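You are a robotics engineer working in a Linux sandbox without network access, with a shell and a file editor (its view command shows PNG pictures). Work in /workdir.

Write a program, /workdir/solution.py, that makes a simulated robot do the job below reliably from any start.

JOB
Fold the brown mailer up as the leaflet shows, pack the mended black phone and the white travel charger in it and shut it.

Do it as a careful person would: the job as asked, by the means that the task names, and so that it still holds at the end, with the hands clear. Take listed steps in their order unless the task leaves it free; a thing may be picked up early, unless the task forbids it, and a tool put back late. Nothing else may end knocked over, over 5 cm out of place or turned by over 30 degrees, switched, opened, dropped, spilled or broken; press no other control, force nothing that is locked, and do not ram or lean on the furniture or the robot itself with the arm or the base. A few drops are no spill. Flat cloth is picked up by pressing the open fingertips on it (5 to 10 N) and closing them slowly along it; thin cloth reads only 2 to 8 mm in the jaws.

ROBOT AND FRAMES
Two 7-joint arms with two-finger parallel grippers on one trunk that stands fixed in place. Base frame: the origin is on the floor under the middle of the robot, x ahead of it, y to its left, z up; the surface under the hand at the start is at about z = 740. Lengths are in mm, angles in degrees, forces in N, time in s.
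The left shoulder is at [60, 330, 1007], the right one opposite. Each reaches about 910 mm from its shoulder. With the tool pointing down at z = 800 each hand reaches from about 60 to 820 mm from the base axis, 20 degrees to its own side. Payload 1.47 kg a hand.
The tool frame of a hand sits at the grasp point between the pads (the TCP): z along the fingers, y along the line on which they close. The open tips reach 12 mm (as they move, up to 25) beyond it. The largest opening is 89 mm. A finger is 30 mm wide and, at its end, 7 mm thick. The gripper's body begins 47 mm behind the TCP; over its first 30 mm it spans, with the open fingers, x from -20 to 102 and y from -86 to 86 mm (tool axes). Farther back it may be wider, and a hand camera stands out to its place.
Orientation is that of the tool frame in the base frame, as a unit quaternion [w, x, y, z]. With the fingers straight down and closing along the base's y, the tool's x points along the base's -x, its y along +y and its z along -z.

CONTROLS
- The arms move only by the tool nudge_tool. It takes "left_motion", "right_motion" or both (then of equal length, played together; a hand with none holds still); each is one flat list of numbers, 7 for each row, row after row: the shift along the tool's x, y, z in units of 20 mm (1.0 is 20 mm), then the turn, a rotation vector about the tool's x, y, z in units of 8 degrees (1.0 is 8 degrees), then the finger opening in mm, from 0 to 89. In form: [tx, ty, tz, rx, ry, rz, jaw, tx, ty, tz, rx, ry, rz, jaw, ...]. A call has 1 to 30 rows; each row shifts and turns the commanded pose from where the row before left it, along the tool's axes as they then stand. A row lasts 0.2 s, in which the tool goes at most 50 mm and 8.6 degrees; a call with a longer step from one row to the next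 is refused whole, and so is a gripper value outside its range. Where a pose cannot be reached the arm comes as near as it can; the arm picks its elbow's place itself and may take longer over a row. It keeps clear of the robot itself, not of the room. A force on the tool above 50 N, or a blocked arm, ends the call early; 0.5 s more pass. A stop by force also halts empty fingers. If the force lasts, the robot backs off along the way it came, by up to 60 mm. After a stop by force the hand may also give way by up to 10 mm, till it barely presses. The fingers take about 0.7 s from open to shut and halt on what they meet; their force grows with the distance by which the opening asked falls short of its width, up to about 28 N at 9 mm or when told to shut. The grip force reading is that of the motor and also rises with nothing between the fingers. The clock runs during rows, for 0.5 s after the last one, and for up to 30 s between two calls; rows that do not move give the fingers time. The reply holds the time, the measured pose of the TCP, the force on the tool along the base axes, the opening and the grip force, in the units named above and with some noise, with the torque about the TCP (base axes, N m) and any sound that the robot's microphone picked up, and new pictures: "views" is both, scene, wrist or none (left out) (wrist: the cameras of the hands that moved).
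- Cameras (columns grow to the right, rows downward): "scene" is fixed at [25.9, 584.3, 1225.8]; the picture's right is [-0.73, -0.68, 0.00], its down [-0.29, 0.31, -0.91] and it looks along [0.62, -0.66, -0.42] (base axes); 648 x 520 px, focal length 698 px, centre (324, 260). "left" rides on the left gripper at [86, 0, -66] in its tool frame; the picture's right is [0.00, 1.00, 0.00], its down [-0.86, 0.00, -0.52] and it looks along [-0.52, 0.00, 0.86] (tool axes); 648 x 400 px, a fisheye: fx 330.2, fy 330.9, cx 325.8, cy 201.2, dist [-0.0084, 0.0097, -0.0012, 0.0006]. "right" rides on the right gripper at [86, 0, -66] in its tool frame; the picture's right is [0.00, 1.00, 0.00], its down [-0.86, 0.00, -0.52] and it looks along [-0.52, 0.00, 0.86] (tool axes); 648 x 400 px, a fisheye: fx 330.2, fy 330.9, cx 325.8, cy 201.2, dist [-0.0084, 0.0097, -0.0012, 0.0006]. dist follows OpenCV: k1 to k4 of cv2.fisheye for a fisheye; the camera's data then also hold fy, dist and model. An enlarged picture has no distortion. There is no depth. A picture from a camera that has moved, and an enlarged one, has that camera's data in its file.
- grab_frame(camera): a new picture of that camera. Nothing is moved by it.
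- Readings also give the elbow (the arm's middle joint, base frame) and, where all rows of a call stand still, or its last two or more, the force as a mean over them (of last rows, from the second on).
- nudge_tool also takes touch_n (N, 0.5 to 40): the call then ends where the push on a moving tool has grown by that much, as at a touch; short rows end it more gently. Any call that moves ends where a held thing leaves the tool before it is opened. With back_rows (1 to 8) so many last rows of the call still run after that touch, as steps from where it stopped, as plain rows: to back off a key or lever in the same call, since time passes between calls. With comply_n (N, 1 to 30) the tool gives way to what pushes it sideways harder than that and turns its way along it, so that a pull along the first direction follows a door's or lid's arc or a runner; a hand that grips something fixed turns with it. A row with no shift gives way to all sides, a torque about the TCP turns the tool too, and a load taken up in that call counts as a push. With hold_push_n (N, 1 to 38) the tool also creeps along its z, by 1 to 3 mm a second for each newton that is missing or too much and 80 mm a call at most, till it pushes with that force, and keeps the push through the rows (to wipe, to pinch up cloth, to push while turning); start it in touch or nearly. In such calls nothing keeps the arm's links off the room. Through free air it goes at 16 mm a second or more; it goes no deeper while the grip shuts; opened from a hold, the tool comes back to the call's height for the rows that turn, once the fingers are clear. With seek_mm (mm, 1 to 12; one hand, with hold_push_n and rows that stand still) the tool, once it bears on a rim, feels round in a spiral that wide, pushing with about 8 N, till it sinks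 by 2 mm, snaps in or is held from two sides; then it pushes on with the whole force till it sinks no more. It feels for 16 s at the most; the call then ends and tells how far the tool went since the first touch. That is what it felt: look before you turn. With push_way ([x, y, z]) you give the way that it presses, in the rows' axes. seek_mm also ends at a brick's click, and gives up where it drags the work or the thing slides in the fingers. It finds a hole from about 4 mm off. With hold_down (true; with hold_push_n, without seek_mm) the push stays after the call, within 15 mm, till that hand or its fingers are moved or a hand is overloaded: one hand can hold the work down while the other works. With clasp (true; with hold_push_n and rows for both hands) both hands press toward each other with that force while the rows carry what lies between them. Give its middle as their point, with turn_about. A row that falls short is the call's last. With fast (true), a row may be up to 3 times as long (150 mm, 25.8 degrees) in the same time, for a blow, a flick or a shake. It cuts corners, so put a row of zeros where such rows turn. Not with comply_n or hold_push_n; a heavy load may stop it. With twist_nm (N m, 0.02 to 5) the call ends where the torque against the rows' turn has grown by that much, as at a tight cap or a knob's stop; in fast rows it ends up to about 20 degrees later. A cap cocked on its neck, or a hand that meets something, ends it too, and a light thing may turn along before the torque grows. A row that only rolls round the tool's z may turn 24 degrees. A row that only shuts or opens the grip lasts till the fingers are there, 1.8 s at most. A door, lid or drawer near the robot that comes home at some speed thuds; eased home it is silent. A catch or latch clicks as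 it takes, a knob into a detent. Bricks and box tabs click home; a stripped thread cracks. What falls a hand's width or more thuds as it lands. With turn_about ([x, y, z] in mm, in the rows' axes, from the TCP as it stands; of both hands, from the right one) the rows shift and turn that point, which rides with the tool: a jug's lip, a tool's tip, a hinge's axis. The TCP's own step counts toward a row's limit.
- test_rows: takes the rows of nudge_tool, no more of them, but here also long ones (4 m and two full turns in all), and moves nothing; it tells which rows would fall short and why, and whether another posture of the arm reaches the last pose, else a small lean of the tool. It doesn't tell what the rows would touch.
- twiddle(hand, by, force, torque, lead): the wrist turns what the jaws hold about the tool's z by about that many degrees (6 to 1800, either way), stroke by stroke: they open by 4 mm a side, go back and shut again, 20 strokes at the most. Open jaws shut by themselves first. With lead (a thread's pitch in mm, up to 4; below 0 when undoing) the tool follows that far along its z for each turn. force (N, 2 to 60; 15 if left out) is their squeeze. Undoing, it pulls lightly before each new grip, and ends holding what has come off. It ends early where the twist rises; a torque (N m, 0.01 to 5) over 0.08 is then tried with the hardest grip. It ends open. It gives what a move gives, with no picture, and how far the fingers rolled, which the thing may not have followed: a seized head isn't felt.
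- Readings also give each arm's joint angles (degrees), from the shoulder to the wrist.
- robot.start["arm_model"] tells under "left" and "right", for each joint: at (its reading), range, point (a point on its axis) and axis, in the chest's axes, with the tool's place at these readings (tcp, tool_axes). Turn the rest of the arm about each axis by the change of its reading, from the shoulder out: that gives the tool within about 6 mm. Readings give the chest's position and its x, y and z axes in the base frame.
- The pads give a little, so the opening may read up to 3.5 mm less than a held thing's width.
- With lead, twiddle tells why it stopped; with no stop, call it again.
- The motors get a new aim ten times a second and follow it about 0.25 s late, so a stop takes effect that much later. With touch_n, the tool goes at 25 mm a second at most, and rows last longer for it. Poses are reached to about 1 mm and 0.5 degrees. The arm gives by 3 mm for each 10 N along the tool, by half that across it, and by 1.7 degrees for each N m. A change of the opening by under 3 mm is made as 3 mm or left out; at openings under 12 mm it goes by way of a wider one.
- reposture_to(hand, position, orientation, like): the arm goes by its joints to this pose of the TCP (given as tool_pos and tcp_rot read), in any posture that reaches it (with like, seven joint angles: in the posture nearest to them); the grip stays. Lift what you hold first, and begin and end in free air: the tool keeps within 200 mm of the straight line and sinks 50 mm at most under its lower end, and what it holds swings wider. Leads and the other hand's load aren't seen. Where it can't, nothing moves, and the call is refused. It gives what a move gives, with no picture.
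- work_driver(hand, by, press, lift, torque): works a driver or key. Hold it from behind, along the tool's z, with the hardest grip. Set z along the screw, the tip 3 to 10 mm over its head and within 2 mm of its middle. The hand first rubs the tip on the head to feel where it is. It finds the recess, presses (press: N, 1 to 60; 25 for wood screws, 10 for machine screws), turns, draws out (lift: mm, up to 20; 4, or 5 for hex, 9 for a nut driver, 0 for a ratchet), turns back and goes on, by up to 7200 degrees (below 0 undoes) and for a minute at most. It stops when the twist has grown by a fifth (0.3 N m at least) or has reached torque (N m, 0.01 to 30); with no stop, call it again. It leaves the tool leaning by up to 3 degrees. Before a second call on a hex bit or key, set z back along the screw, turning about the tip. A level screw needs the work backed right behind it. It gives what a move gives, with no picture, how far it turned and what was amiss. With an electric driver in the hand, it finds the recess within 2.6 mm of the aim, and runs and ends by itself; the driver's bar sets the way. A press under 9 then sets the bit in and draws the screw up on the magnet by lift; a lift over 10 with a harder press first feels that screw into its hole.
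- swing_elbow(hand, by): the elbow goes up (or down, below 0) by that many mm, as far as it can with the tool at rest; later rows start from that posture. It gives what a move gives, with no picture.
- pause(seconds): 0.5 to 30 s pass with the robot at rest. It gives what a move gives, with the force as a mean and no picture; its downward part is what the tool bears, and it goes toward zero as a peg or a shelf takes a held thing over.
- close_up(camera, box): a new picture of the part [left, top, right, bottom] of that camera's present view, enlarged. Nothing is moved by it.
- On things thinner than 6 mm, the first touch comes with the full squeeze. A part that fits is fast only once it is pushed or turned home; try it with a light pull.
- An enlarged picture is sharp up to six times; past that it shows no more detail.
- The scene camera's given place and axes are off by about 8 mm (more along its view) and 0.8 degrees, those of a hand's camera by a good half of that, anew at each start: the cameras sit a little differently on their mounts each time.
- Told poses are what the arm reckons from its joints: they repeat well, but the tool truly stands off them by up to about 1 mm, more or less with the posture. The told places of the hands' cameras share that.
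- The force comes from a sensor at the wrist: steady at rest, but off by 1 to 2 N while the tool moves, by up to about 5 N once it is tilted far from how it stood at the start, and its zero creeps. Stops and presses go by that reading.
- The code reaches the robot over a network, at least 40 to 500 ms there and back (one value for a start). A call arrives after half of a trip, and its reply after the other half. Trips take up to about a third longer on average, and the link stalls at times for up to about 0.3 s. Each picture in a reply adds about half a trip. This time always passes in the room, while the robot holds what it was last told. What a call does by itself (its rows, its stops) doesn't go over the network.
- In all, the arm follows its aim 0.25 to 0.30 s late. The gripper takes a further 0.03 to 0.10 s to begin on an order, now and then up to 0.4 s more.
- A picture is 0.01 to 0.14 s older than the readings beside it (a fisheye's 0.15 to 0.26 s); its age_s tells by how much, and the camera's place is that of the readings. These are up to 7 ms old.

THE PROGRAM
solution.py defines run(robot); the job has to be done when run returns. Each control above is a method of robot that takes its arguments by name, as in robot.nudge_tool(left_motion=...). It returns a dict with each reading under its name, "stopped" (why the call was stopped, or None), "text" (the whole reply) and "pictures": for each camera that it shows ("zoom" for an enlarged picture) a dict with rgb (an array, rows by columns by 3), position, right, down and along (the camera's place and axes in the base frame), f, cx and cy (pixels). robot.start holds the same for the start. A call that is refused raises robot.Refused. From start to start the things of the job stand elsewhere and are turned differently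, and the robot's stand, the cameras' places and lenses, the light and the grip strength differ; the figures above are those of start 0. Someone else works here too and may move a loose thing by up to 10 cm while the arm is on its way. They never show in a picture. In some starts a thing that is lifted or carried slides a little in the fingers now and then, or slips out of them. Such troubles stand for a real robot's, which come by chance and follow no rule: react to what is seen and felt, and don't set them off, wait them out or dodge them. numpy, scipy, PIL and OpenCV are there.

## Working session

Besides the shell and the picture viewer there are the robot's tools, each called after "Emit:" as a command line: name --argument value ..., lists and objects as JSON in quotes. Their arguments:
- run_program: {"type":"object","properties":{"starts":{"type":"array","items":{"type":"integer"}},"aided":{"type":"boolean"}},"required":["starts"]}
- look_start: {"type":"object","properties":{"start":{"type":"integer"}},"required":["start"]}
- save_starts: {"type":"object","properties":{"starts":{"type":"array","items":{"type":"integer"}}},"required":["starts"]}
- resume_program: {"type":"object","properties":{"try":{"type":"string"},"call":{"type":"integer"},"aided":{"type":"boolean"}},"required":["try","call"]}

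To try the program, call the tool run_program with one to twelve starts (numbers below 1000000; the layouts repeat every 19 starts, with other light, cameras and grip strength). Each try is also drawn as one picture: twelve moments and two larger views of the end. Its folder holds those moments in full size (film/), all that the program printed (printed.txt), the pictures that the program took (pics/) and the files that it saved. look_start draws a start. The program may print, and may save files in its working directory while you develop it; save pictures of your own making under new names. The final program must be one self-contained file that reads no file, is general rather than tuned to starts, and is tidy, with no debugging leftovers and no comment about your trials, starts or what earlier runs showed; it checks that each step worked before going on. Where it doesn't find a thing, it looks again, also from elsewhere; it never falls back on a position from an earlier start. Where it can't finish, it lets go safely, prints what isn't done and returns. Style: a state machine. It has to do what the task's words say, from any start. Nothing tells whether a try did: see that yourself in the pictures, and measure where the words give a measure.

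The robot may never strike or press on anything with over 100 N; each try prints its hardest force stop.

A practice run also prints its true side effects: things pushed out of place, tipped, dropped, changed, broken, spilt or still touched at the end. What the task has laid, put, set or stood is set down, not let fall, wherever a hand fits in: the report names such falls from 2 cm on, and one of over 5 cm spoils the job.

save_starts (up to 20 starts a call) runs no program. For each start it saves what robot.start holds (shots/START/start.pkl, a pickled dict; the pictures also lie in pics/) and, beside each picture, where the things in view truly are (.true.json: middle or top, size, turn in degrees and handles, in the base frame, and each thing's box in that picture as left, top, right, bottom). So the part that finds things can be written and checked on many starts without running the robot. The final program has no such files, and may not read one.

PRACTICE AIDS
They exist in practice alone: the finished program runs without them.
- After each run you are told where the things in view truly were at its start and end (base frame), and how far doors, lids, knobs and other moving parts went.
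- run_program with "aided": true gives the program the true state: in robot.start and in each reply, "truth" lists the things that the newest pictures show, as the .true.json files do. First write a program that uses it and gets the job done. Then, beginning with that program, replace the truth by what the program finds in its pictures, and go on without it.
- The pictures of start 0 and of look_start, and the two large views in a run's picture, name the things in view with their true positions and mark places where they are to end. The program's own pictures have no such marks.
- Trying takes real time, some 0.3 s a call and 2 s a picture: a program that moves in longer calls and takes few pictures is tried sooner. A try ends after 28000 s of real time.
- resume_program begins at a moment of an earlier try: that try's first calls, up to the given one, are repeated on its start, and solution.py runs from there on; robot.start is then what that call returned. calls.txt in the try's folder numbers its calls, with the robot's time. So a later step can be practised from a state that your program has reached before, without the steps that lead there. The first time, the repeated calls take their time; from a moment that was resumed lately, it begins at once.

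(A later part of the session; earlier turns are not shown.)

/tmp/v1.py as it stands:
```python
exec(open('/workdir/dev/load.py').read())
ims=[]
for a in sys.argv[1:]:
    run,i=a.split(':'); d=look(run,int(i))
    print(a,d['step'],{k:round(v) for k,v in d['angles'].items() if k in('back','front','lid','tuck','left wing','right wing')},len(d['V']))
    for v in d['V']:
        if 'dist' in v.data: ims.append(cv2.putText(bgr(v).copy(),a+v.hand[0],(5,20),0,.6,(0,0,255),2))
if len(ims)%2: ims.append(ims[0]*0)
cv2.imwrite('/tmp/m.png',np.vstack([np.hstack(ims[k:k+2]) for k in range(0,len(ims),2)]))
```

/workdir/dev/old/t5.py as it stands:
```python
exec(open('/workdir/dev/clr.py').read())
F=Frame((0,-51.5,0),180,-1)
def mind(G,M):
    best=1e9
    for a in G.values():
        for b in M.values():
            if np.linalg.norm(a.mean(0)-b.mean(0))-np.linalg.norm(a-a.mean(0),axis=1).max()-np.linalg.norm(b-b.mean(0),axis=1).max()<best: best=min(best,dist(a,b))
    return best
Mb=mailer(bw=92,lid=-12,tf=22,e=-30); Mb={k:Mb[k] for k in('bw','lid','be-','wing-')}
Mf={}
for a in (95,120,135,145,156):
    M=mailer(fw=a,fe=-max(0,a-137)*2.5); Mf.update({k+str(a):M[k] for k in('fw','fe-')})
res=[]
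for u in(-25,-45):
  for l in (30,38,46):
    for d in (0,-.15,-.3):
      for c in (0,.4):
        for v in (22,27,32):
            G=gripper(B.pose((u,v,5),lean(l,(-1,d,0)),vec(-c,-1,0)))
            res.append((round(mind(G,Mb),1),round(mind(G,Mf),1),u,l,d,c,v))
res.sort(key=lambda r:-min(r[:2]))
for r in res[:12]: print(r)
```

Emit:
run_program --starts '[41,27,37,20,23,29]' --aided true

```text
start 41: the program ran to its end; ended at 740 s after 376 calls; force stops 0; side effects: none; picture: runs/058_start41/film.png
truly, at the start (base frame, mm): brown mailer middle [461.0, 10.0, 741.0], turned -76.0 degrees; mended black phone middle [552.0, -265.0, 748.0], turned -81.0 degrees; brown mailer inside top [465.0, 11.0, 743.0], turned -76.0 degrees; white travel charger middle [516.0, 263.0, 751.0], turned -153.0 degrees; brown mailer left wall top middle [425.0, 159.0, 741.0], turned to -0.0 degrees (shut 90.0, open 0.0); brown mailer left outer wall middle [433.0, 126.0, 741.0], turned to -0.0 degrees (shut 90.0, open 0.0); brown mailer left inner wall middle [417.0, 191.0, 741.0], turned to -0.0 degrees (shut 90.0, open 0.0); brown mailer left back ear middle [514.0, 134.0, 741.0], turned to 0.0 degrees (shut 90.0, open 0.0); brown mailer left front ear middle [357.0, 96.0, 741.0], turned to -0.0 degrees (shut 90.0, open 0.0); brown mailer left lid wing middle [595.0, 145.0, 741.0], turned to 0.0 degrees (shut 90.0, open 0.0); brown mailer back wall middle [541.0, 30.0, 741.0], turned to -0.0 degrees (shut 90.0, open 0.0); brown mailer front wall middle [381.0, -9.0, 741.0], turned to 0.0 degrees (shut 90.0, open 0.0); brown mailer right front ear middle [408.0, -113.0, 741.0], turned to -0.0 degrees (shut 90.0, open 0.0); brown mailer right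 inner wall middle [505.0, -170.0, 741.0], turned to -0.0 degrees (shut 90.0, open 0.0); brown mailer right wall top middle [497.0, -138.0, 741.0], turned to -0.0 degrees (shut 90.0, open 0.0); brown mailer right outer wall middle [489.0, -105.0, 741.0], turned to -0.0 degrees (shut 90.0, open 0.0)
truly, at the end (base frame, mm): brown mailer right wall top middle [465.0, 115.0, 803.0], turned to 90.3 degrees (shut 90.0, open 0.0); brown mailer left wall top middle [462.0, -55.0, 803.0], turned to 89.0 degrees (shut 90.0, open 0.0); brown mailer right lid wing middle [464.0, 107.0, 778.0], turned to 90.3 degrees (shut 90.0, open 0.0); brown mailer left lid wing middle [461.0, -46.0, 778.0], turned to 91.8 degrees (shut 90.0, open 0.0); brown mailer right outer wall middle [465.0, 119.0, 772.0], turned to 89.5 degrees (shut 90.0, open 0.0); brown mailer left outer wall middle [462.0, -58.0, 772.0], turned to 89.5 degrees (shut 90.0, open 0.0); brown mailer right inner wall middle [465.0, 111.0, 773.0], turned to 89.0 degrees (shut 90.0, open 0.0); brown mailer left inner wall middle [462.0, -51.0, 773.0], turned to 90.3 degrees (shut 90.0, open 0.0); brown mailer lid middle [463.0, 30.0, 801.0], turned to 91.0 degrees (shut 90.0, open 0.0); brown mailer front wall middle [515.0, 29.0, 772.0], turned to 89.2 degrees (shut 90.0, open 0.0); brown mailer tuck flap middle [512.0, 29.0, 772.0], turned to 88.6 degrees (shut 90.0, open 0.0); brown mailer back wall middle [413.0, 31.0, 772.0], turned to 91.2 degrees (shut 90.0, open 0.0); mailer leaflet middle [824.0, -37.0, 873.0], turned -93.0 degrees
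truly, parts that move: brown mailer left wall top turns from 90 (shut) to 0 (open) degrees: -0 at the start, -0 to 99.2 on the way, 89 at the end; brown mailer left outer wall turns from 90 (shut) to 0 (open) degrees: -0 at the start, -0 to 90.4 on the way, 89.5 at the end; brown mailer left inner wall turns from 90 (shut) to 0 (open) degrees: -0 at the start, -0 to 108.2 on the way, 90.3 at the end; brown mailer left back ear turns from 90 (shut) to 0 (open) degrees: 0 at the start, -58.9 to 150.1 on the way, 89.5 at the end; brown mailer left front ear turns from 90 (shut) to 0 (open) degrees: -0 at the start, -19.6 to 155.2 on the way, 89.4 at the end; brown mailer left lid wing turns from 90 (shut) to 0 (open) degrees: 0 at the start, 0 to 160.9 on the way, 91.8 at the end; brown mailer back wall turns from 90 (shut) to 0 (open) degrees: -0 at the start, -0 to 155.1 on the way, 91.2 at the end; brown mailer front wall turns from 90 (shut) to 0 (open) degrees: 0 at the start, 0 to 143.4 on the way, 89.2 at the end
   >> ELBOW [75.1, -461.0, 1274.0]
   >> ELBOW [75.1, -461.0, 1274.0]
   >> ELBOW [75.1, -461.0, 1274.0]
   edge 246 [460.8   9.2] 284 [array([ 552., -264.]), array([513., 270.])]
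0 survey: 
22 clear_area: L2q20
41 clear_area: L4q19
   >> stopped in row 2 (left hand): the held thing left the tool; the commanded pose is now the measured one
67 turn_blank: L5q18 moved[-6.  0.]
102 raise_tuck: L6q17 tuck=29
130 back_wall: L7q13 back=90 lid=-12 lbe=-31 rbe=-32
174 front_wall: L8q16 moved[1. 7.] front=84 lfe=-8 rfe=-8
240 place_box: L9q16 | L10q18
274 right_ears: L11q14 rbe=86 rfe=88
318 left_ears: L12q12 | L13q17 | L14q15 lbe=87 lfe=88
   >> heard: click
386 left_wall: L15q11 lw=90
   >> heard: click
442 right_wall: L16q11 | L17q14 | L18q13 rw=90
519 pack_phone: L19q13 | L21q13 | L22q12
564 pack_charger: L24q13 | L25q12
599 right_wing: L26q12 | L27q13 rw=91
630 tuck_flap: L28q12 tuck=90
655 left_wing: L29q8 | L30q10 | L31q10 lw=91
697 shut_lid: L32q11 | L33q6 lid=92 tuck=86
The mailer is folded, packed and shut.

start 27: the program ran to its end; ended at 834 s after 409 calls; force stops 0; side effects: none; picture: runs/058_start27/film.png
truly, at the start (base frame, mm): brown mailer middle [420.0, -37.0, 741.0], turned -80.0 degrees; mended black phone middle [440.0, -324.0, 748.0], turned -110.0 degrees; brown mailer inside top [424.0, -37.0, 743.0], turned -80.0 degrees; white travel charger middle [423.0, 257.0, 751.0], turned 77.0 degrees; brown mailer right inner wall middle [452.0, -220.0, 741.0], turned to -0.0 degrees (shut 90.0, open 0.0); brown mailer right wall top middle [446.0, -188.0, 741.0], turned to -0.0 degrees (shut 90.0, open 0.0); brown mailer right outer wall middle [441.0, -155.0, 741.0], turned to -0.0 degrees (shut 90.0, open 0.0); brown mailer right back ear middle [518.0, -130.0, 741.0], turned to 0.0 degrees (shut 90.0, open 0.0); brown mailer right front ear middle [359.0, -157.0, 741.0], turned to -0.0 degrees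 (shut 90.0, open 0.0); brown mailer left inner wall middle [388.0, 146.0, 741.0], turned to -0.0 degrees (shut 90.0, open 0.0); brown mailer left wall top middle [394.0, 113.0, 741.0], turned to -0.0 degrees (shut 90.0, open 0.0); brown mailer right lid wing middle [597.0, -107.0, 741.0], turned to 0.0 degrees (shut 90.0, open 0.0); brown mailer left back ear middle [481.0, 82.0, 741.0], turned to 0.0 degrees (shut 90.0, open 0.0); brown mailer left outer wall middle [400.0, 80.0, 741.0], turned to -0.0 degrees (shut 90.0, open 0.0); brown mailer left lid wing middle [563.0, 88.0, 741.0], turned to 0.0 degrees (shut 90.0, open 0.0); brown mailer back wall middle [501.0, -23.0, 741.0], turned to -0.0 degrees (shut 90.0, open 0.0)
truly, at the end (base frame, mm): brown mailer left wall top middle [467.0, -52.0, 803.0], turned to 89.1 degrees (shut 90.0, open 0.0); brown mailer right wall top middle [466.0, 118.0, 802.0], turned to 90.7 degrees (shut 90.0, open 0.0); brown mailer right lid wing middle [465.0, 110.0, 778.0], turned to 89.7 degrees (shut 90.0, open 0.0); brown mailer left lid wing middle [466.0, -43.0, 778.0], turned to 92.6 degrees (shut 90.0, open 0.0); brown mailer left outer wall middle [467.0, -56.0, 772.0], turned to 89.5 degrees (shut 90.0, open 0.0); brown mailer right outer wall middle [466.0, 121.0, 772.0], turned to 89.5 degrees (shut 90.0, open 0.0); brown mailer left inner wall middle [467.0, -48.0, 773.0], turned to 90.2 degrees (shut 90.0, open 0.0); brown mailer right inner wall middle [466.0, 114.0, 773.0], turned to 88.6 degrees (shut 90.0, open 0.0); brown mailer lid middle [466.0, 33.0, 800.0], turned to 91.1 degrees (shut 90.0, open 0.0); brown mailer front wall middle [518.0, 33.0, 772.0], turned to 89.2 degrees (shut 90.0, open 0.0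); brown mailer tuck flap middle [515.0, 33.0, 771.0], turned to 88.5 degrees (shut 90.0, open 0.0); brown mailer back wall middle [416.0, 32.0, 772.0], turned to 91.2 degrees (shut 90.0, open 0.0); mailer leaflet middle [843.0, -69.0, 873.0], turned -110.0 degrees
truly, parts that move: brown mailer right inner wall turns from 90 (shut) to 0 (open) degrees: -0 at the start, -0 to 109 on the way, 88.6 at the end; brown mailer right wall top turns from 90 (shut) to 0 (open) degrees: -0 at the start, -0.7 to 99.1 on the way, 90.7 at the end; brown mailer right outer wall turns from 90 (shut) to 0 (open) degrees: -0 at the start, -0 to 90.4 on the way, 89.5 at the end; brown mailer right back ear turns from 90 (shut) to 0 (open) degrees: 0 at the start, -60.6 to 153.8 on the way, 89.5 at the end; brown mailer right front ear turns from 90 (shut) to 0 (open) degrees: -0 at the start, -26.3 to 153.4 on the way, 89.4 at the end; brown mailer left inner wall turns from 90 (shut) to 0 (open) degrees: -0 at the start, -0 to 108.7 on the way, 90.2 at the end; brown mailer left wall top turns from 90 (shut) to 0 (open) degrees: -0 at the start, -0 to 98.6 on the way, 89.1 at the end; brown mailer right lid wing turns from 90 (shut) to 0 (open) degrees: 0 at the start, -0.4 to 156.8 on the way, 89.7 at the end
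   edge 249 [420.3 -38.1] 280 [array([ 444., -324.]), array([432., 255.])]
0 survey: 
24 clear_area: L2q18
43 clear_area: L4q17
62 turn_blank: L5q16
96 raise_tuck: L6q15 tuck=29
126 back_wall: L7q12 back=90 lid=-12 lbe=-35 rbe=-31
169 front_wall: L8q16 front=4 lfe=-1 rfe=0
251 front_wall: L9q15 front=86 lfe=-13 rfe=-12
318 place_box: L10q16 | L11q16
352 right_ears: L12q15 rbe=85 rfe=86
397 left_ears: L13q12 | L14q12 | L15q11 lbe=88 lfe=87
   >> heard: click
469 left_wall: L16q11 lw=90
   >> heard: click
525 right_wall: L17q11 | L18q14 | L19q13 rw=90
604 pack_phone: L20q12 | L22q12 | L23q11
650 pack_charger: L25q13 | L26q11
686 right_wing: L27q12 | L28q13 rw=94
718 tuck_flap: L29q12 tuck=93(88)
743 left_wing: L30q8 | L31q9 | L32q10 lw=91
788 shut_lid: L33q8 | L34q6/6 moved[6. 1.] lid=92 tuck=88
The mailer is folded, packed and shut.

start 37: the program ran to its end; ended at 743 s after 365 calls; force stops 0; side effects: none; picture: runs/058_start37/film.png
truly, at the start (base frame, mm): brown mailer middle [508.0, -93.0, 741.0], turned 28.0 degrees; mended black phone middle [500.0, -398.0, 748.0], turned 113.0 degrees; brown mailer inside top [506.0, -90.0, 743.0], turned 28.0 degrees; white travel charger middle [496.0, 260.0, 751.0], turned -31.0 degrees; brown mailer lid middle [431.0, 50.0, 741.0], turned to -0.0 degrees (shut 90.0, open 0.0); brown mailer right lid wing middle [518.0, 97.0, 741.0], turned to 0.0 degrees (shut 90.0, open 0.0); brown mailer tuck flap middle [394.0, 117.0, 741.0], turned to -0.0 degrees (shut 90.0, open 0.0); brown mailer back wall middle [469.0, -21.0, 741.0], turned to -0.0 degrees (shut 90.0, open 0.0); brown mailer right back ear middle [564.0, 29.0, 741.0], turned to 0.0 degrees (shut 90.0, open 0.0); brown mailer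 left front ear middle [452.0, -215.0, 741.0], turned to -0.0 degrees (shut 90.0, open 0.0); brown mailer left lid wing middle [344.0, 2.0, 741.0], turned to 0.0 degrees (shut 90.0, open 0.0); brown mailer left back ear middle [375.0, -73.0, 741.0], turned to 0.0 degrees (shut 90.0, open 0.0); brown mailer left wall top middle [374.0, -166.0, 741.0], turned to -0.0 degrees (shut 90.0, open 0.0); brown mailer left outer wall middle [403.0, -150.0, 741.0], turned to -0.0 degrees (shut 90.0, open 0.0); brown mailer left inner wall middle [345.0, -182.0, 741.0], turned to -0.0 degrees (shut 90.0, open 0.0); brown mailer front wall middle [547.0, -165.0, 741.0], turned to 0.0 degrees (shut 90.0, open 0.0)
truly, at the end (base frame, mm): brown mailer left wall top middle [474.0, -53.0, 803.0], turned to 89.8 degrees (shut 90.0, open 0.0); brown mailer right wall top middle [477.0, 117.0, 803.0], turned to 88.7 degrees (shut 90.0, open 0.0); brown mailer left lid wing middle [473.0, -44.0, 779.0], turned to 92.6 degrees (shut 90.0, open 0.0); brown mailer right lid wing middle [476.0, 109.0, 778.0], turned to 89.9 degrees (shut 90.0, open 0.0); brown mailer left outer wall middle [474.0, -57.0, 772.0], turned to 89.5 degrees (shut 90.0, open 0.0); brown mailer left inner wall middle [474.0, -49.0, 773.0], turned to 89.5 degrees (shut 90.0, open 0.0); brown mailer right outer wall middle [477.0, 120.0, 772.0], turned to 89.5 degrees (shut 90.0, open 0.0); brown mailer right inner wall middle [477.0, 113.0, 773.0], turned to 90.6 degrees (shut 90.0, open 0.0); brown mailer lid middle [475.0, 32.0, 801.0], turned to 90.7 degrees (shut 90.0, open 0.0); brown mailer tuck flap middle [524.0, 31.0, 772.0], turned to 88.9 degrees (shut 90.0, open 0.0); brown mailer front wall middle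 [527.0, 31.0, 772.0], turned to 89.2 degrees (shut 90.0, open 0.0); brown mailer back wall middle [425.0, 33.0, 772.0], turned to 91.2 degrees (shut 90.0, open 0.0); mailer leaflet middle [901.0, -217.0, 873.0], turned -103.0 degrees
truly, parts that move: brown mailer lid turns from 90 (shut) to 0 (open) degrees: -0 at the start, -27.2 to 91.4 on the way, 90.7 at the end; brown mailer right lid wing turns from 90 (shut) to 0 (open) degrees: 0 at the start, -0.2 to 157.3 on the way, 89.9 at the end; brown mailer tuck flap turns from 90 (shut) to 0 (open) degrees: -0 at the start, -0 to 153.3 on the way, 88.9 at the end; brown mailer back wall turns from 90 (shut) to 0 (open) degrees: -0 at the start, -0 to 154.5 on the way, 91.2 at the end; brown mailer right back ear turns from 90 (shut) to 0 (open) degrees: 0 at the start, -57.2 to 151.6 on the way, 89.5 at the end; brown mailer left front ear turns from 90 (shut) to 0 (open) degrees: -0 at the start, -26.6 to 153.3 on the way, 89.4 at the end; brown mailer left lid wing turns from 90 (shut) to 0 (open) degrees: 0 at the start, 0 to 162 on the way, 92.6 at the end; brown mailer left back ear turns from 90 (shut) to 0 (open) degrees: 0 at the start, -57.2 to 153.2 on the way, 89.5 at the end
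   >> ELBOW [84.1, -506.1, 1245.9]
   >> ELBOW [84.1, -506.1, 1245.9]
   >> ELBOW [84.1, -506.1, 1245.9]
   edge 300 [508.5 -92.6] 28 [array([ 501., -393.]), array([492., 252.])]
0 survey: 
23 clear_area: L2q18
   >> stopped in row 2 (right hand): the held thing left the tool; the commanded pose is now the measured one
51 turn_blank: L3q18
82 raise_tuck: L4q16 tuck=28
111 back_wall: L5q14 back=90 lid=-12 lbe=-31 rbe=-30
155 front_wall: L6q16 front=86 lfe=-11 rfe=-12
223 place_box: L7q15 | L8q18
258 right_ears: L9q17 rbe=88 rfe=87
304 left_ears: L10q14 | L11q16 | L12q15 lbe=87 lfe=89
   >> heard: click
374 left_wall: L13q8 lw=90
   >> heard: click
432 right_wall: L14q13 | L15q16 | L16q12 rw=90
510 pack_phone: L17q12 | L19q11 | L20q12
559 pack_charger: L22q15 | L23q13
596 right_wing: L24q14 | L25q15 rw=93
629 tuck_flap: L26q15 tuck=90
653 left_wing: L27q10 | L28q7 | L29q8 lw=91
699 shut_lid: L30q10 | L31q7 lid=92 tuck=86
The mailer is folded, packed and shut.

start 20: the program ran to its end; ended at 771 s after 376 calls; force stops 0; side effects: none; picture: runs/058_start20/film.png
truly, at the start (base frame, mm): brown mailer middle [430.0, -127.0, 741.0], turned -81.0 degrees; mended black phone middle [607.0, -367.0, 748.0], turned 104.0 degrees; brown mailer inside top [434.0, -127.0, 743.0], turned -81.0 degrees; white travel charger middle [481.0, 229.0, 751.0], turned -8.0 degrees; brown mailer right inner wall middle [459.0, -311.0, 741.0], turned to -0.0 degrees (shut 90.0, open 0.0); brown mailer right wall top middle [454.0, -278.0, 741.0], turned to -0.0 degrees (shut 90.0, open 0.0); brown mailer right back ear middle [526.0, -221.0, 741.0], turned to 0.0 degrees (shut 90.0, open 0.0); brown mailer right outer wall middle [449.0, -245.0, 741.0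], turned to -0.0 degrees (shut 90.0, open 0.0); brown mailer right lid wing middle [606.0, -200.0, 741.0], turned to 0.0 degrees (shut 90.0, open 0.0); brown mailer right front ear middle [367.0, -246.0, 741.0], turned to -0.0 degrees (shut 90.0, open 0.0); brown mailer back wall middle [511.0, -115.0, 741.0], turned to -0.0 degrees (shut 90.0, open 0.0); brown mailer left inner wall middle [401.0, 56.0, 741.0], turned to -0.0 degrees (shut 90.0, open 0.0); brown mailer left wall top middle [406.0, 24.0, 741.0], turned to -0.0 degrees (shut 90.0, open 0.0); brown mailer left outer wall middle [411.0, -10.0, 741.0], turned to -0.0 degrees (shut 90.0, open 0.0); brown mailer lid middle [591.0, -102.0, 741.0], turned to -0.0 degrees (shut 90.0, open 0.0); brown mailer left front ear middle [334.0, -34.0, 741.0], turned to -0.0 degrees (shut 90.0, open 0.0)
truly, at the end (base frame, mm): brown mailer left wall top middle [479.0, -55.0, 802.0], turned to 90.7 degrees (shut 90.0, open 0.0); brown mailer right wall top middle [479.0, 115.0, 803.0], turned to 87.0 degrees (shut 90.0, open 0.0); brown mailer left lid wing middle [478.0, -46.0, 778.0], turned to 93.1 degrees (shut 90.0, open 0.0); brown mailer right lid wing middle [478.0, 107.0, 778.0], turned to 89.7 degrees (shut 90.0, open 0.0); brown mailer left outer wall middle [479.0, -59.0, 772.0], turned to 89.5 degrees (shut 90.0, open 0.0); brown mailer right outer wall middle [479.0, 118.0, 772.0], turned to 89.6 degrees (shut 90.0, open 0.0); brown mailer left inner wall middle [479.0, -52.0, 773.0], turned to 88.7 degrees (shut 90.0, open 0.0); brown mailer right inner wall middle [479.0, 111.0, 773.0], turned to 92.3 degrees (shut 90.0, open 0.0); brown mailer lid middle [479.0, 30.0, 800.0], turned to 91.0 degrees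 (shut 90.0, open 0.0); brown mailer front wall middle [531.0, 30.0, 772.0], turned to 89.2 degrees (shut 90.0, open 0.0); brown mailer tuck flap middle [528.0, 30.0, 772.0], turned to 88.6 degrees (shut 90.0, open 0.0); brown mailer back wall middle [428.0, 30.0, 772.0], turned to 91.2 degrees (shut 90.0, open 0.0); mailer leaflet middle [885.0, -92.0, 873.0], turned -72.0 degrees
truly, parts that move: brown mailer right inner wall turns from 90 (shut) to 0 (open) degrees: -0 at the start, -0 to 108.7 on the way, 92.3 at the end; brown mailer right wall top turns from 90 (shut) to 0 (open) degrees: -0 at the start, -0.6 to 96.4 on the way, 87 at the end; brown mailer right back ear turns from 90 (shut) to 0 (open) degrees: 0 at the start, -53.8 to 149.1 on the way, 89.5 at the end; brown mailer right outer wall turns from 90 (shut) to 0 (open) degrees: -0 at the start, -0 to 90.3 on the way, 89.6 at the end; brown mailer right lid wing turns from 90 (shut) to 0 (open) degrees: 0 at the start, 0 to 157.4 on the way, 89.7 at the end; brown mailer right front ear turns from 90 (shut) to 0 (open) degrees: -0 at the start, -22.5 to 158.2 on the way, 89.4 at the end; brown mailer back wall turns from 90 (shut) to 0 (open) degrees: -0 at the start, -0 to 153.6 on the way, 91.2 at the end; brown mailer left inner wall turns from 90 (shut) to 0 (open) degrees: -0 at the start, -0 to 108.4 on the way, 88.7 at the end
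   >> ELBOW [129.0, -470.0, 1261.0]
   >> ELBOW [128.0, -470.0, 1261.1]
   >> ELBOW [128.0, -470.0, 1261.1]
   edge 297 [ 430.3 -127.6] 279 [array([ 609., -363.]), array([480., 219.])]
0 survey: 
[40] TROUBLE | l tip[-339.   105.4   12.4] F[-0.1 -0.4  0.7] w68.3 | r tip[ 42.9 123.8 225.4] F[-0.1 -0.  -0.1] w13.6
24 clear_area: 
clear_area: the fingers missed the charger
40 recover: L2q19
46 clear_area: L4q19
70 turn_blank: L5q18
106 raise_tuck: L6q14 ERR4,0,1.0 tuck=28
135 back_wall: L7q15 back=90 lid=-12 lbe=-28 rbe=-28
180 front_wall: L8q17 moved[2. 8.] front=85 lfe=-10 rfe=-10
248 place_box: L9q19 | L10q20
283 right_ears: L11q18 rbe=88 rfe=88
329 left_ears: L12q16 | L13q20 | L14q19 lbe=86 lfe=90
   >> heard: click
404 left_wall: L15q13 lw=90
   >> stopped in row 24 (right hand): the held thing left the tool; the commanded pose is now the measured one
   >> heard: click
461 right_wall: L16q13 | L17q16 | L18q15 rw=90
541 pack_phone: L19q15 | L21q15 | L22q14
589 pack_charger: L24q15 | L25q13
624 right_wing: L26q14 | L27q16 rw=94
656 tuck_flap: L28q14 tuck=91
682 left_wing: L29q11 | L30q8 | L31q11 lw=90
727 shut_lid: L32q11 | L33q8 lid=92 tuck=86
The mailer is folded, packed and shut.

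start 23: the program ran to its end; ended at 758 s after 378 calls; force stops 0; side effects: none; picture: runs/058_start23/film.png
truly, at the start (base frame, mm): brown mailer middle [489.0, -5.0, 741.0], turned -57.0 degrees; mended black phone middle [558.0, -297.0, 748.0], turned 122.0 degrees; brown mailer inside top [492.0, -3.0, 743.0], turned -57.0 degrees; white travel charger middle [605.0, 311.0, 751.0], turned -120.0 degrees; brown mailer left back ear middle [497.0, 129.0, 741.0], turned to 0.0 degrees (shut 90.0, open 0.0); brown mailer left lid wing middle [570.0, 167.0, 741.0], turned to 0.0 degrees (shut 90.0, open 0.0); brown mailer left inner wall middle [387.0, 150.0, 741.0], turned to -0.0 degrees (shut 90.0, open 0.0); brown mailer left wall top middle [405.0, 123.0, 741.0], turned to -0.0 degrees (shut 90.0, open 0.0); brown mailer left outer wall middle [423.0, 94.0, 741.0], turned to -0.0 degrees (shut 90.0, open 0.0); brown mailer back wall middle [557.0, 40.0, 741.0], turned to -0.0 degrees (shut 90.0, open 0.0); brown mailer lid middle [625.0, 84.0, 741.0], turned to -0.0 degrees (shut 90.0, open 0.0); brown mailer left front ear middle [362.0, 40.0, 741.0], turned to -0.0 degrees (shut 90.0, open 0.0); brown mailer tuck flap middle [689.0, 126.0, 741.0], turned to -0.0 degrees (shut 90.0, open 0.0); brown mailer right front ear middle [481.0, -139.0, 741.0], turned to -0.0 degrees (shut 90.0, open 0.0); brown mailer front wall middle [421.0, -50.0, 741.0], turned to 0.0 degrees (shut 90.0, open 0.0); brown mailer right outer wall middle [554.0, -105.0, 741.0], turned to -0.0 degrees (shut 90.0, open 0.0)
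truly, at the end (base frame, mm): brown mailer left wall top middle [469.0, -54.0, 802.0], turned to 90.8 degrees (shut 90.0, open 0.0); brown mailer right wall top middle [466.0, 116.0, 803.0], turned to 87.3 degrees (shut 90.0, open 0.0); brown mailer left lid wing middle [468.0, -45.0, 778.0], turned to 93.6 degrees (shut 90.0, open 0.0); brown mailer left outer wall middle [469.0, -57.0, 772.0], turned to 89.5 degrees (shut 90.0, open 0.0); brown mailer left inner wall middle [469.0, -50.0, 773.0], turned to 88.5 degrees (shut 90.0, open 0.0); brown mailer right lid wing middle [465.0, 108.0, 778.0], turned to 90.3 degrees (shut 90.0, open 0.0); brown mailer right outer wall middle [466.0, 120.0, 772.0], turned to 89.5 degrees (shut 90.0, open 0.0); brown mailer right inner wall middle [466.0, 112.0, 773.0], turned to 92.0 degrees (shut 90.0, open 0.0); brown mailer lid middle [467.0, 31.0, 800.0], turned to 91.1 degrees (shut 90.0, open 0.0); brown mailer front wall middle [520.0, 32.0, 772.0], turned to 89.2 degrees (shut 90.0, open 0.0); brown mailer tuck flap middle [517.0, 32.0, 771.0], turned to 88.5 degrees (shut 90.0, open 0.0); brown mailer back wall middle [417.0, 30.0, 772.0], turned to 91.2 degrees (shut 90.0, open 0.0); mailer leaflet middle [940.0, -38.0, 873.0], turned -107.0 degrees
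truly, parts that move: brown mailer left back ear turns from 90 (shut) to 0 (open) degrees: 0 at the start, -53.5 to 153.4 on the way, 89.5 at the end; brown mailer left lid wing turns from 90 (shut) to 0 (open) degrees: 0 at the start, 0 to 163.6 on the way, 93.6 at the end; brown mailer left inner wall turns from 90 (shut) to 0 (open) degrees: -0 at the start, -0 to 108.4 on the way, 88.5 at the end; brown mailer left wall top turns from 90 (shut) to 0 (open) degrees: -0 at the start, -0.1 to 99.2 on the way, 90.8 at the end; brown mailer left outer wall turns from 90 (shut) to 0 (open) degrees: -0 at the start, -0 to 90.4 on the way, 89.5 at the end; brown mailer back wall turns from 90 (shut) to 0 (open) degrees: -0 at the start, -0 to 153.5 on the way, 91.2 at the end; brown mailer lid turns from 90 (shut) to 0 (open) degrees: -0 at the start, -26.8 to 91.4 on the way, 91.1 at the end; brown mailer left front ear turns from 90 (shut) to 0 (open) degrees: -0 at the start, -27.9 to 153.7 on the way, 89.4 at the end
   >> ELBOW [70.1, -472.9, 1268.1]
   >> ELBOW [70.1, -472.9, 1268.1]
   >> ELBOW [70.1, -472.9, 1268.1]
   edge 348 [488.7  -4.6] 303 [array([ 558., -294.]), array([597., 315.])]
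0 survey: 
23 clear_area: L2q20
47 clear_area: L4q20
70 turn_blank: L5q21 moved[-8. -0.]
104 raise_tuck: L6q17 tuck=27
134 back_wall: L7q16 back=90 lid=-12 lbe=-28 rbe=-30
177 front_wall: L8q18 front=86 lfe=-13 rfe=-13
243 place_box: L9q19 | L10q22
279 right_ears: L11q18 rbe=88 rfe=87
324 left_ears: L12q18 | L13q19 ERR1,-3,-0.7 | L14q16 ERR1,-3,-0.7 lbe=84 lfe=86
   >> heard: click
394 left_wall: L15q12 ERR1,-3,-0.8 lw=90
   >> stopped in row 24 (right hand): the held thing left the tool; the commanded pose is now the measured one
   >> heard: click
450 right_wall: L16q12 | L17q18 | L18q16 rw=90
527 pack_phone: L19q14 | L21q14 | L22q13
576 pack_charger: L24q16 | L25q14
614 right_wing: L26q15 | L27q16 rw=93
646 tuck_flap: L28q15 tuck=91
671 left_wing: L29q13 | L30q12 | L31q14 ERR0,-3,0.0 lw=92
715 shut_lid: L32q13 | L33q8 lid=92 tuck=110(88)
The mailer is folded, packed and shut.

start 29: the program ran to its end; ended at 792 s after 399 calls; force stops 0; side effects: none; picture: runs/058_start29/film.png
truly, at the start (base frame, mm): brown mailer middle [529.0, -62.0, 741.0], turned -34.0 degrees; mended black phone middle [606.0, -263.0, 748.0], turned 126.0 degrees; brown mailer inside top [531.0, -58.0, 743.0], turned -34.0 degrees; white travel charger middle [539.0, 268.0, 751.0], turned -99.0 degrees; brown mailer right front ear middle [572.0, -189.0, 741.0], turned to -0.0 degrees (shut 90.0, open 0.0); brown mailer front wall middle [482.0, -129.0, 741.0], turned to 0.0 degrees (shut 90.0, open 0.0); brown mailer right outer wall middle [627.0, -129.0, 741.0], turned to -0.0 degrees (shut 90.0, open 0.0); brown mailer right wall top middle [655.0, -148.0, 741.0], turned to -0.0 degrees (shut 90.0, open 0.0); brown mailer right inner wall middle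 [682.0, -167.0, 741.0], turned to -0.0 degrees (shut 90.0, open 0.0); brown mailer right back ear middle [663.0, -56.0, 741.0], turned to 0.0 degrees (shut 90.0, open 0.0); brown mailer left front ear middle [394.0, -67.0, 741.0], turned to -0.0 degrees (shut 90.0, open 0.0); brown mailer back wall middle [575.0, 6.0, 741.0], turned to -0.0 degrees (shut 90.0, open 0.0); brown mailer left lid wing middle [539.0, 129.0, 741.0], turned to 0.0 degrees (shut 90.0, open 0.0); brown mailer left back ear middle [485.0, 66.0, 741.0], turned to 0.0 degrees (shut 90.0, open 0.0); brown mailer left outer wall middle [430.0, 6.0, 741.0], turned to -0.0 degrees (shut 90.0, open 0.0); brown mailer left inner wall middle [375.0, 43.0, 741.0], turned to -0.0 degrees (shut 90.0, open 0.0)
truly, at the end (base frame, mm): brown mailer middle [483.0, 31.0, 741.0], turned 90.0 degrees; brown mailer back wall middle [432.0, 31.0, 772.0], turned to 91.2 degrees (shut 90.0, open 0.0); brown mailer lid middle [482.0, 31.0, 801.0], turned to 90.6 degrees (shut 90.0, open 0.0); brown mailer left lid wing middle [482.0, -45.0, 779.0], turned to 92.2 degrees (shut 90.0, open 0.0); brown mailer right lid wing middle [482.0, 109.0, 779.0], turned to 89.8 degrees (shut 90.0, open 0.0); brown mailer left inner wall middle [483.0, -50.0, 773.0], turned to 89.4 degrees (shut 90.0, open 0.0); brown mailer left wall top middle [483.0, -54.0, 803.0], turned to 90.0 degrees (shut 90.0, open 0.0); brown mailer right inner wall middle [483.0, 113.0, 773.0], turned to 89.2 degrees (shut 90.0, open 0.0); brown mailer right wall top middle [483.0, 117.0, 803.0], turned to 90.1 degrees (shut 90.0, open 0.0); brown mailer left outer wall middle [483.0, -57.0, 772.0], turned to 89.5 degrees (shut 90.0, open 0.0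); brown mailer right outer wall middle [483.0, 120.0, 772.0], turned to 89.5 degrees (shut 90.0, open 0.0); brown mailer front wall middle [535.0, 32.0, 772.0], turned to 89.2 degrees (shut 90.0, open 0.0)
truly, parts that move: brown mailer right front ear turns from 90 (shut) to 0 (open) degrees: -0 at the start, -23.3 to 152.2 on the way, 89.4 at the end; brown mailer front wall turns from 90 (shut) to 0 (open) degrees: 0 at the start, 0 to 144.8 on the way, 89.2 at the end; brown mailer right outer wall turns from 90 (shut) to 0 (open) degrees: -0 at the start, -0 to 90.4 on the way, 89.5 at the end; brown mailer right wall top turns from 90 (shut) to 0 (open) degrees: -0 at the start, -0 to 98.9 on the way, 90.1 at the end; brown mailer right inner wall turns from 90 (shut) to 0 (open) degrees: -0 at the start, -0 to 109 on the way, 89.2 at the end; brown mailer right back ear turns from 90 (shut) to 0 (open) degrees: 0 at the start, -56.9 to 153.3 on the way, 89.5 at the end; brown mailer left front ear turns from 90 (shut) to 0 (open) degrees: -0 at the start, -23.3 to 152.2 on the way, 89.4 at the end; brown mailer back wall turns from 90 (shut) to 0 (open) degrees: -0 at the start, -0 to 154.4 on the way, 91.2 at the end
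thing left the tool; the commanded pose is now the measured one
   >> heard: click
446 right_wall: L17q10 | L18q13 | L19q11 rw=90
522 pack_phone: L20q11 | L22q12 ERR0,-3,0.2 | L23q9
569 pack_charger: L25q12 | L26q8
602 right_wing: L27q11 | L28q11 rw=93
633 tuck_flap: L29q11 tuck=91(87)
657 left_wing: L30q8 | L31q7 | L32q8 lw=90
698 shut_lid: L33q8 | L34q4/4 ERR-1,4,0.3 lid=-17(91) tuck=91 | L35q6/6 lid=51(91) tuck=180(89)
   >> left hand out of reach, approached as far as the arm can: row 10 (row 10: the arm would meet the robot's body; short by 15.0 mm and 0.0 degrees)
[787] TROUBLE | l tip[-0.9 92.3 40.6] F[1.1 0.4 0.4] w0.0 | r tip[-180.1    3.   224.6] F[ 0.5 -0.4 -0.1] w14.4
765 shut_lid: 
shut_lid: a pose is out of reach
   >> left hand out of reach, approached as far as the arm can: row 1 (row 1: the arm would meet the robot's body; short by 33.0 mm and 0.0 degrees)
[788] TROUBLE | l tip[-0.5 92.7 40.6] F[1.  0.3 0. ] w0.0 | r tip[-180.2    3.   224.6] F[ 0.3 -0.4 -0.3] w14.4
787 recover: 
recover: a pose is out of reach
   >> left hand out of reach, approached as far as the arm can: row 1 (row 1: the arm would meet the robot's body; short by 33.0 mm and 0.0 degrees)
[789] TROUBLE | l tip[-0.6 92.7 40.6] F[0.9 0.3 0. ] w0.0 | r tip[-180.2    3.   224.6] F[ 0.5 -0.1  0. ] w14.4
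788 recover: 
recover: a pose is out of reach
   >> left hand out of reach, approached as far as the arm can: row 1 (row 1: the arm would meet the robot's body; short by 33.0 mm and 0.0 degrees)
[790] TROUBLE | l tip[-0.5 92.7 40.6] F[1.  0.3 0.1] w0.0 | r tip[-180.2    3.   224.6] F[ 0.4 -0.4 -0.1] w14.4
789 recover: 
recover: a pose is out of reach
   >> left hand out of reach, approached as far as the arm can: row 1 (row 1: the arm would meet the robot's body; short by 33.0 mm and 0.0 degrees)
[791] TROUBLE | l tip[-0.5 92.7 40.6] F[1.  0.2 0. ] w0.0 | r tip[-180.2    3.   224.6] F[ 0.5 -0.2 -0.1] w14.4
790 recover: 
recover: a pose is out of reach
   >> left hand out of reach, approached as far as the arm can: row 1 (row 1: the arm would meet the robot's body; short by 33.0 mm and 0.0 degrees)
[791] TROUBLE | l tip[-0.5 92.7 40.6] F[1.  0.3 0.1] w0.0 | r tip[-180.2    3.   224.6] F[ 0.5 -0.5 -0.3] w14.4
791 recover: 
recover: a pose is out of reach
   >> left hand out of reach, approached as far as the arm can: row 1 (row 1: the arm would meet the robot's body; short by 33.0 mm and 0.0 degrees)
letting go: a pose is out of reach
Not done: shut lid, and the steps after it.
```

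```bash
cd /workdir/dev && cat load.py && cat /tmp/t5.py && python3 /tmp/v1.py 058_start29:34 058_start29:35 058_start27:34
```

```text
exec(open('/workdir/dev/core.py').read()); exec(open('/workdir/dev/sight.py').read()); exec(open('/workdir/dev/track.py').read())
import json,glob,pickle,time,sys
np.set_printoptions(precision=2,suppress=True,linewidth=200)
def quatR(q): return Rotation.from_quat([*q[1:],q[0]]).as_matrix()
def shot(s):
    T={}
    for f in glob.glob(f'/workdir/shots/{s}/pics/*.true.json'):
        d=json.load(open(f)); d=d if isinstance(d,list) else d.get('things',d)
        for t in d: T[t['name']]=t
    st=pickle.load(open(f'/workdir/shots/{s}/start.pkl','rb'))
    return [View(st['pictures'][h],h,Pose(st[h+'_tool_pos'],quatR(st[h+'_tcp_rot']),89)) for h in HANDS],T
def look(run,i):
    d=pickle.load(open(glob.glob(f'/workdir/runs/{run}/**/look{i:02d}.pkl',recursive=True)[0],'rb'))
    d['V']=[View(v[0],v[1],Pose(*v[2:]) if len(v)>3 else Pose(v[0]['position']-v[2]@vec(86,0,-66),v[2],89),Pose(*d['hands'][OTHER[v[1]]]) if d['tag']=='look' and 'hands' in d else None) for v in d['views']]; d['angles']={**dict.fromkeys(PANELS,0.),**d['angles']}; d['B']=Frame(*d['box']); d['S']=Sight(); d['S'].mount=d['mount']; return d
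def bgr(v): return np.ascontiguousarray(v.data['rgb'][...,::-1])
def turbo(a,k=255,o=60): return cv2.applyColorMap(np.nan_to_num(a*k+o).clip(0,255).astype(np.uint8),cv2.COLORMAP_TURBO)

def draw(d,v,B,A,k=2):
    im=cv2.resize(bgr(v),None,fx=k,fy=k,interpolation=cv2.INTER_CUBIC)
    im[cv2.resize(np.uint8(v.hidden),None,fx=k,fy=k,interpolation=0)>0,1]//=2
    p,_=edges_in_sight(A,B.local(v.place(d['S'].mount[v.hand])[0]))
    for q in d['S'].pixels(v,B.world(p)): cv2.circle(im,tuple(np.int32(((q+.5)*k-.5).round())),1,(255,255,0),-1)
    return im
exec(open('/workdir/dev/load.py').read())
from multiprocessing import Pool
cv2.setNumThreads(1)
mode=sys.argv[1]
ear=lambda h:{h+' back ear':88,h+' front ear':88}
wall=lambda h:{h+' wall':90,h+' ridge':90,h+' lining':90}
EXP={'raise_tuck':{'tuck':27},'back_wall':{'back':90,'lid':-12,'left back ear':-28,'right back ear':-28},'front_wall':{'front':86,'left front ear':-10,'right front ear':-10},
'right_ears':ear('right'),'left_ears':ear('left'),'left_wall':wall('left'),'right_wall':wall('right'),'lid_flaps':{'right wing':89},'last_wing':{'left wing':89},'shut':{'lid':91,'tuck':89},
'right_wing':{'right wing':89},'tuck_flap':{'tuck':89},'left_wing':{'left wing':89},'shut_lid':{'lid':91,'tuck':89}}
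OLD={'tuck_flap':{'tuck':27},'shut':{'lid':-12},'shut_lid':{'lid':-12},'right_ears':{'right back ear':-30,'right front ear':-10},'left_ears':{'left back ear':-30,'left front ear':-10}}
def one(a):
    run,i=a
    d=look(run,i)
    if d['tag']!='look': return None
    V=[v for v in d['V'] if 'dist' in v.data]
    if not V: return None
    rng=np.random.default_rng(i+int(sys.argv[2])*100); B,A=d['B'],d['angles']
    exp=EXP.get(d['step'],{})
    A0={k:(v+rng.uniform(-5,5) if k in('lid','tuck') or (k in ('back','front') and A['left wall']<45 and v>15) else v) for k,v in A.items()}; A0.update(exp)
    if mode in('far','wrong'):
        a=rng.uniform(0,360); F=Frame(B.o+rng.uniform(30,100)*vec(cosd(a),sind(a),0),B.yaw+rng.uniform(-25,25))
    else: F=Frame(B.o+(*rng.uniform(-10,10,2),0),B.yaw+rng.uniform(-3,3))
    if mode=='far' and len(V)<2: return None
    t=time.time(); M=Match(d['S'],V); doubt=[k for k in exp if 'ridge' not in k and 'lining' not in k]
    beliefs=[A0]+([{**A0,**OLD.get(d['step'],dict.fromkeys(exp,0))}] if exp else [])
    F1,A1,q=M.fit(F,beliefs,doubt,mode=='far')
    bad={k:(round(A[k]),round(A1[k])) for k in PANELS if abs(A[k]-A1[k])>6}
    return run,i,d['step'],len(V),bad,*B.local(F1.o)[:2],wrap(F1.yaw-B.yaw),q,time.time()-t
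runs=sys.argv[3:] or ['037_start6','037_start8','037_start12','039_start11','039_start3','039_start2','038_start6']
jobs=[(r,i) for r in runs for i in range(min(len(glob.glob(f'/workdir/runs/{r}/look*.pkl'))-4*(r<'038'),13 if r=='039_start2' else 99))]
R=[r for r in Pool(2).map(one,jobs,1) if r]
E=np.array([r[5:] for r in R])
if mode=='wrong':
    for r in sorted(R,key=lambda r:-r[8])[:12]: print(*r[:4],np.array(r[5:])*(1,1,1,100,1))
else:
  for r in R:
    if r[4] or max(abs(r[5]),abs(r[6]))>3.3 or abs(r[7])>1.3 or r[8]<.075: print(*r[:5],np.array(r[5:])*(1,1,1,100,1))
print(len(R),'mean',E.mean(0),'sd',E.std(0),'min',E.min(0),'max',E.max(0),sep='\n')
058_start29:34 shut_lid {'back': 91, 'front': 89, 'lid': 91, 'tuck': 89, 'left wing': 90, 'right wing': 92} 2
058_start29:35 shut_lid {'back': 91, 'front': 89, 'lid': 91, 'tuck': 89, 'left wing': 90, 'right wing': 92} 2
058_start27:34 shut_lid {'back': 91, 'front': 89, 'lid': 91, 'tuck': 88, 'left wing': 90, 'right wing': 93} 2
```

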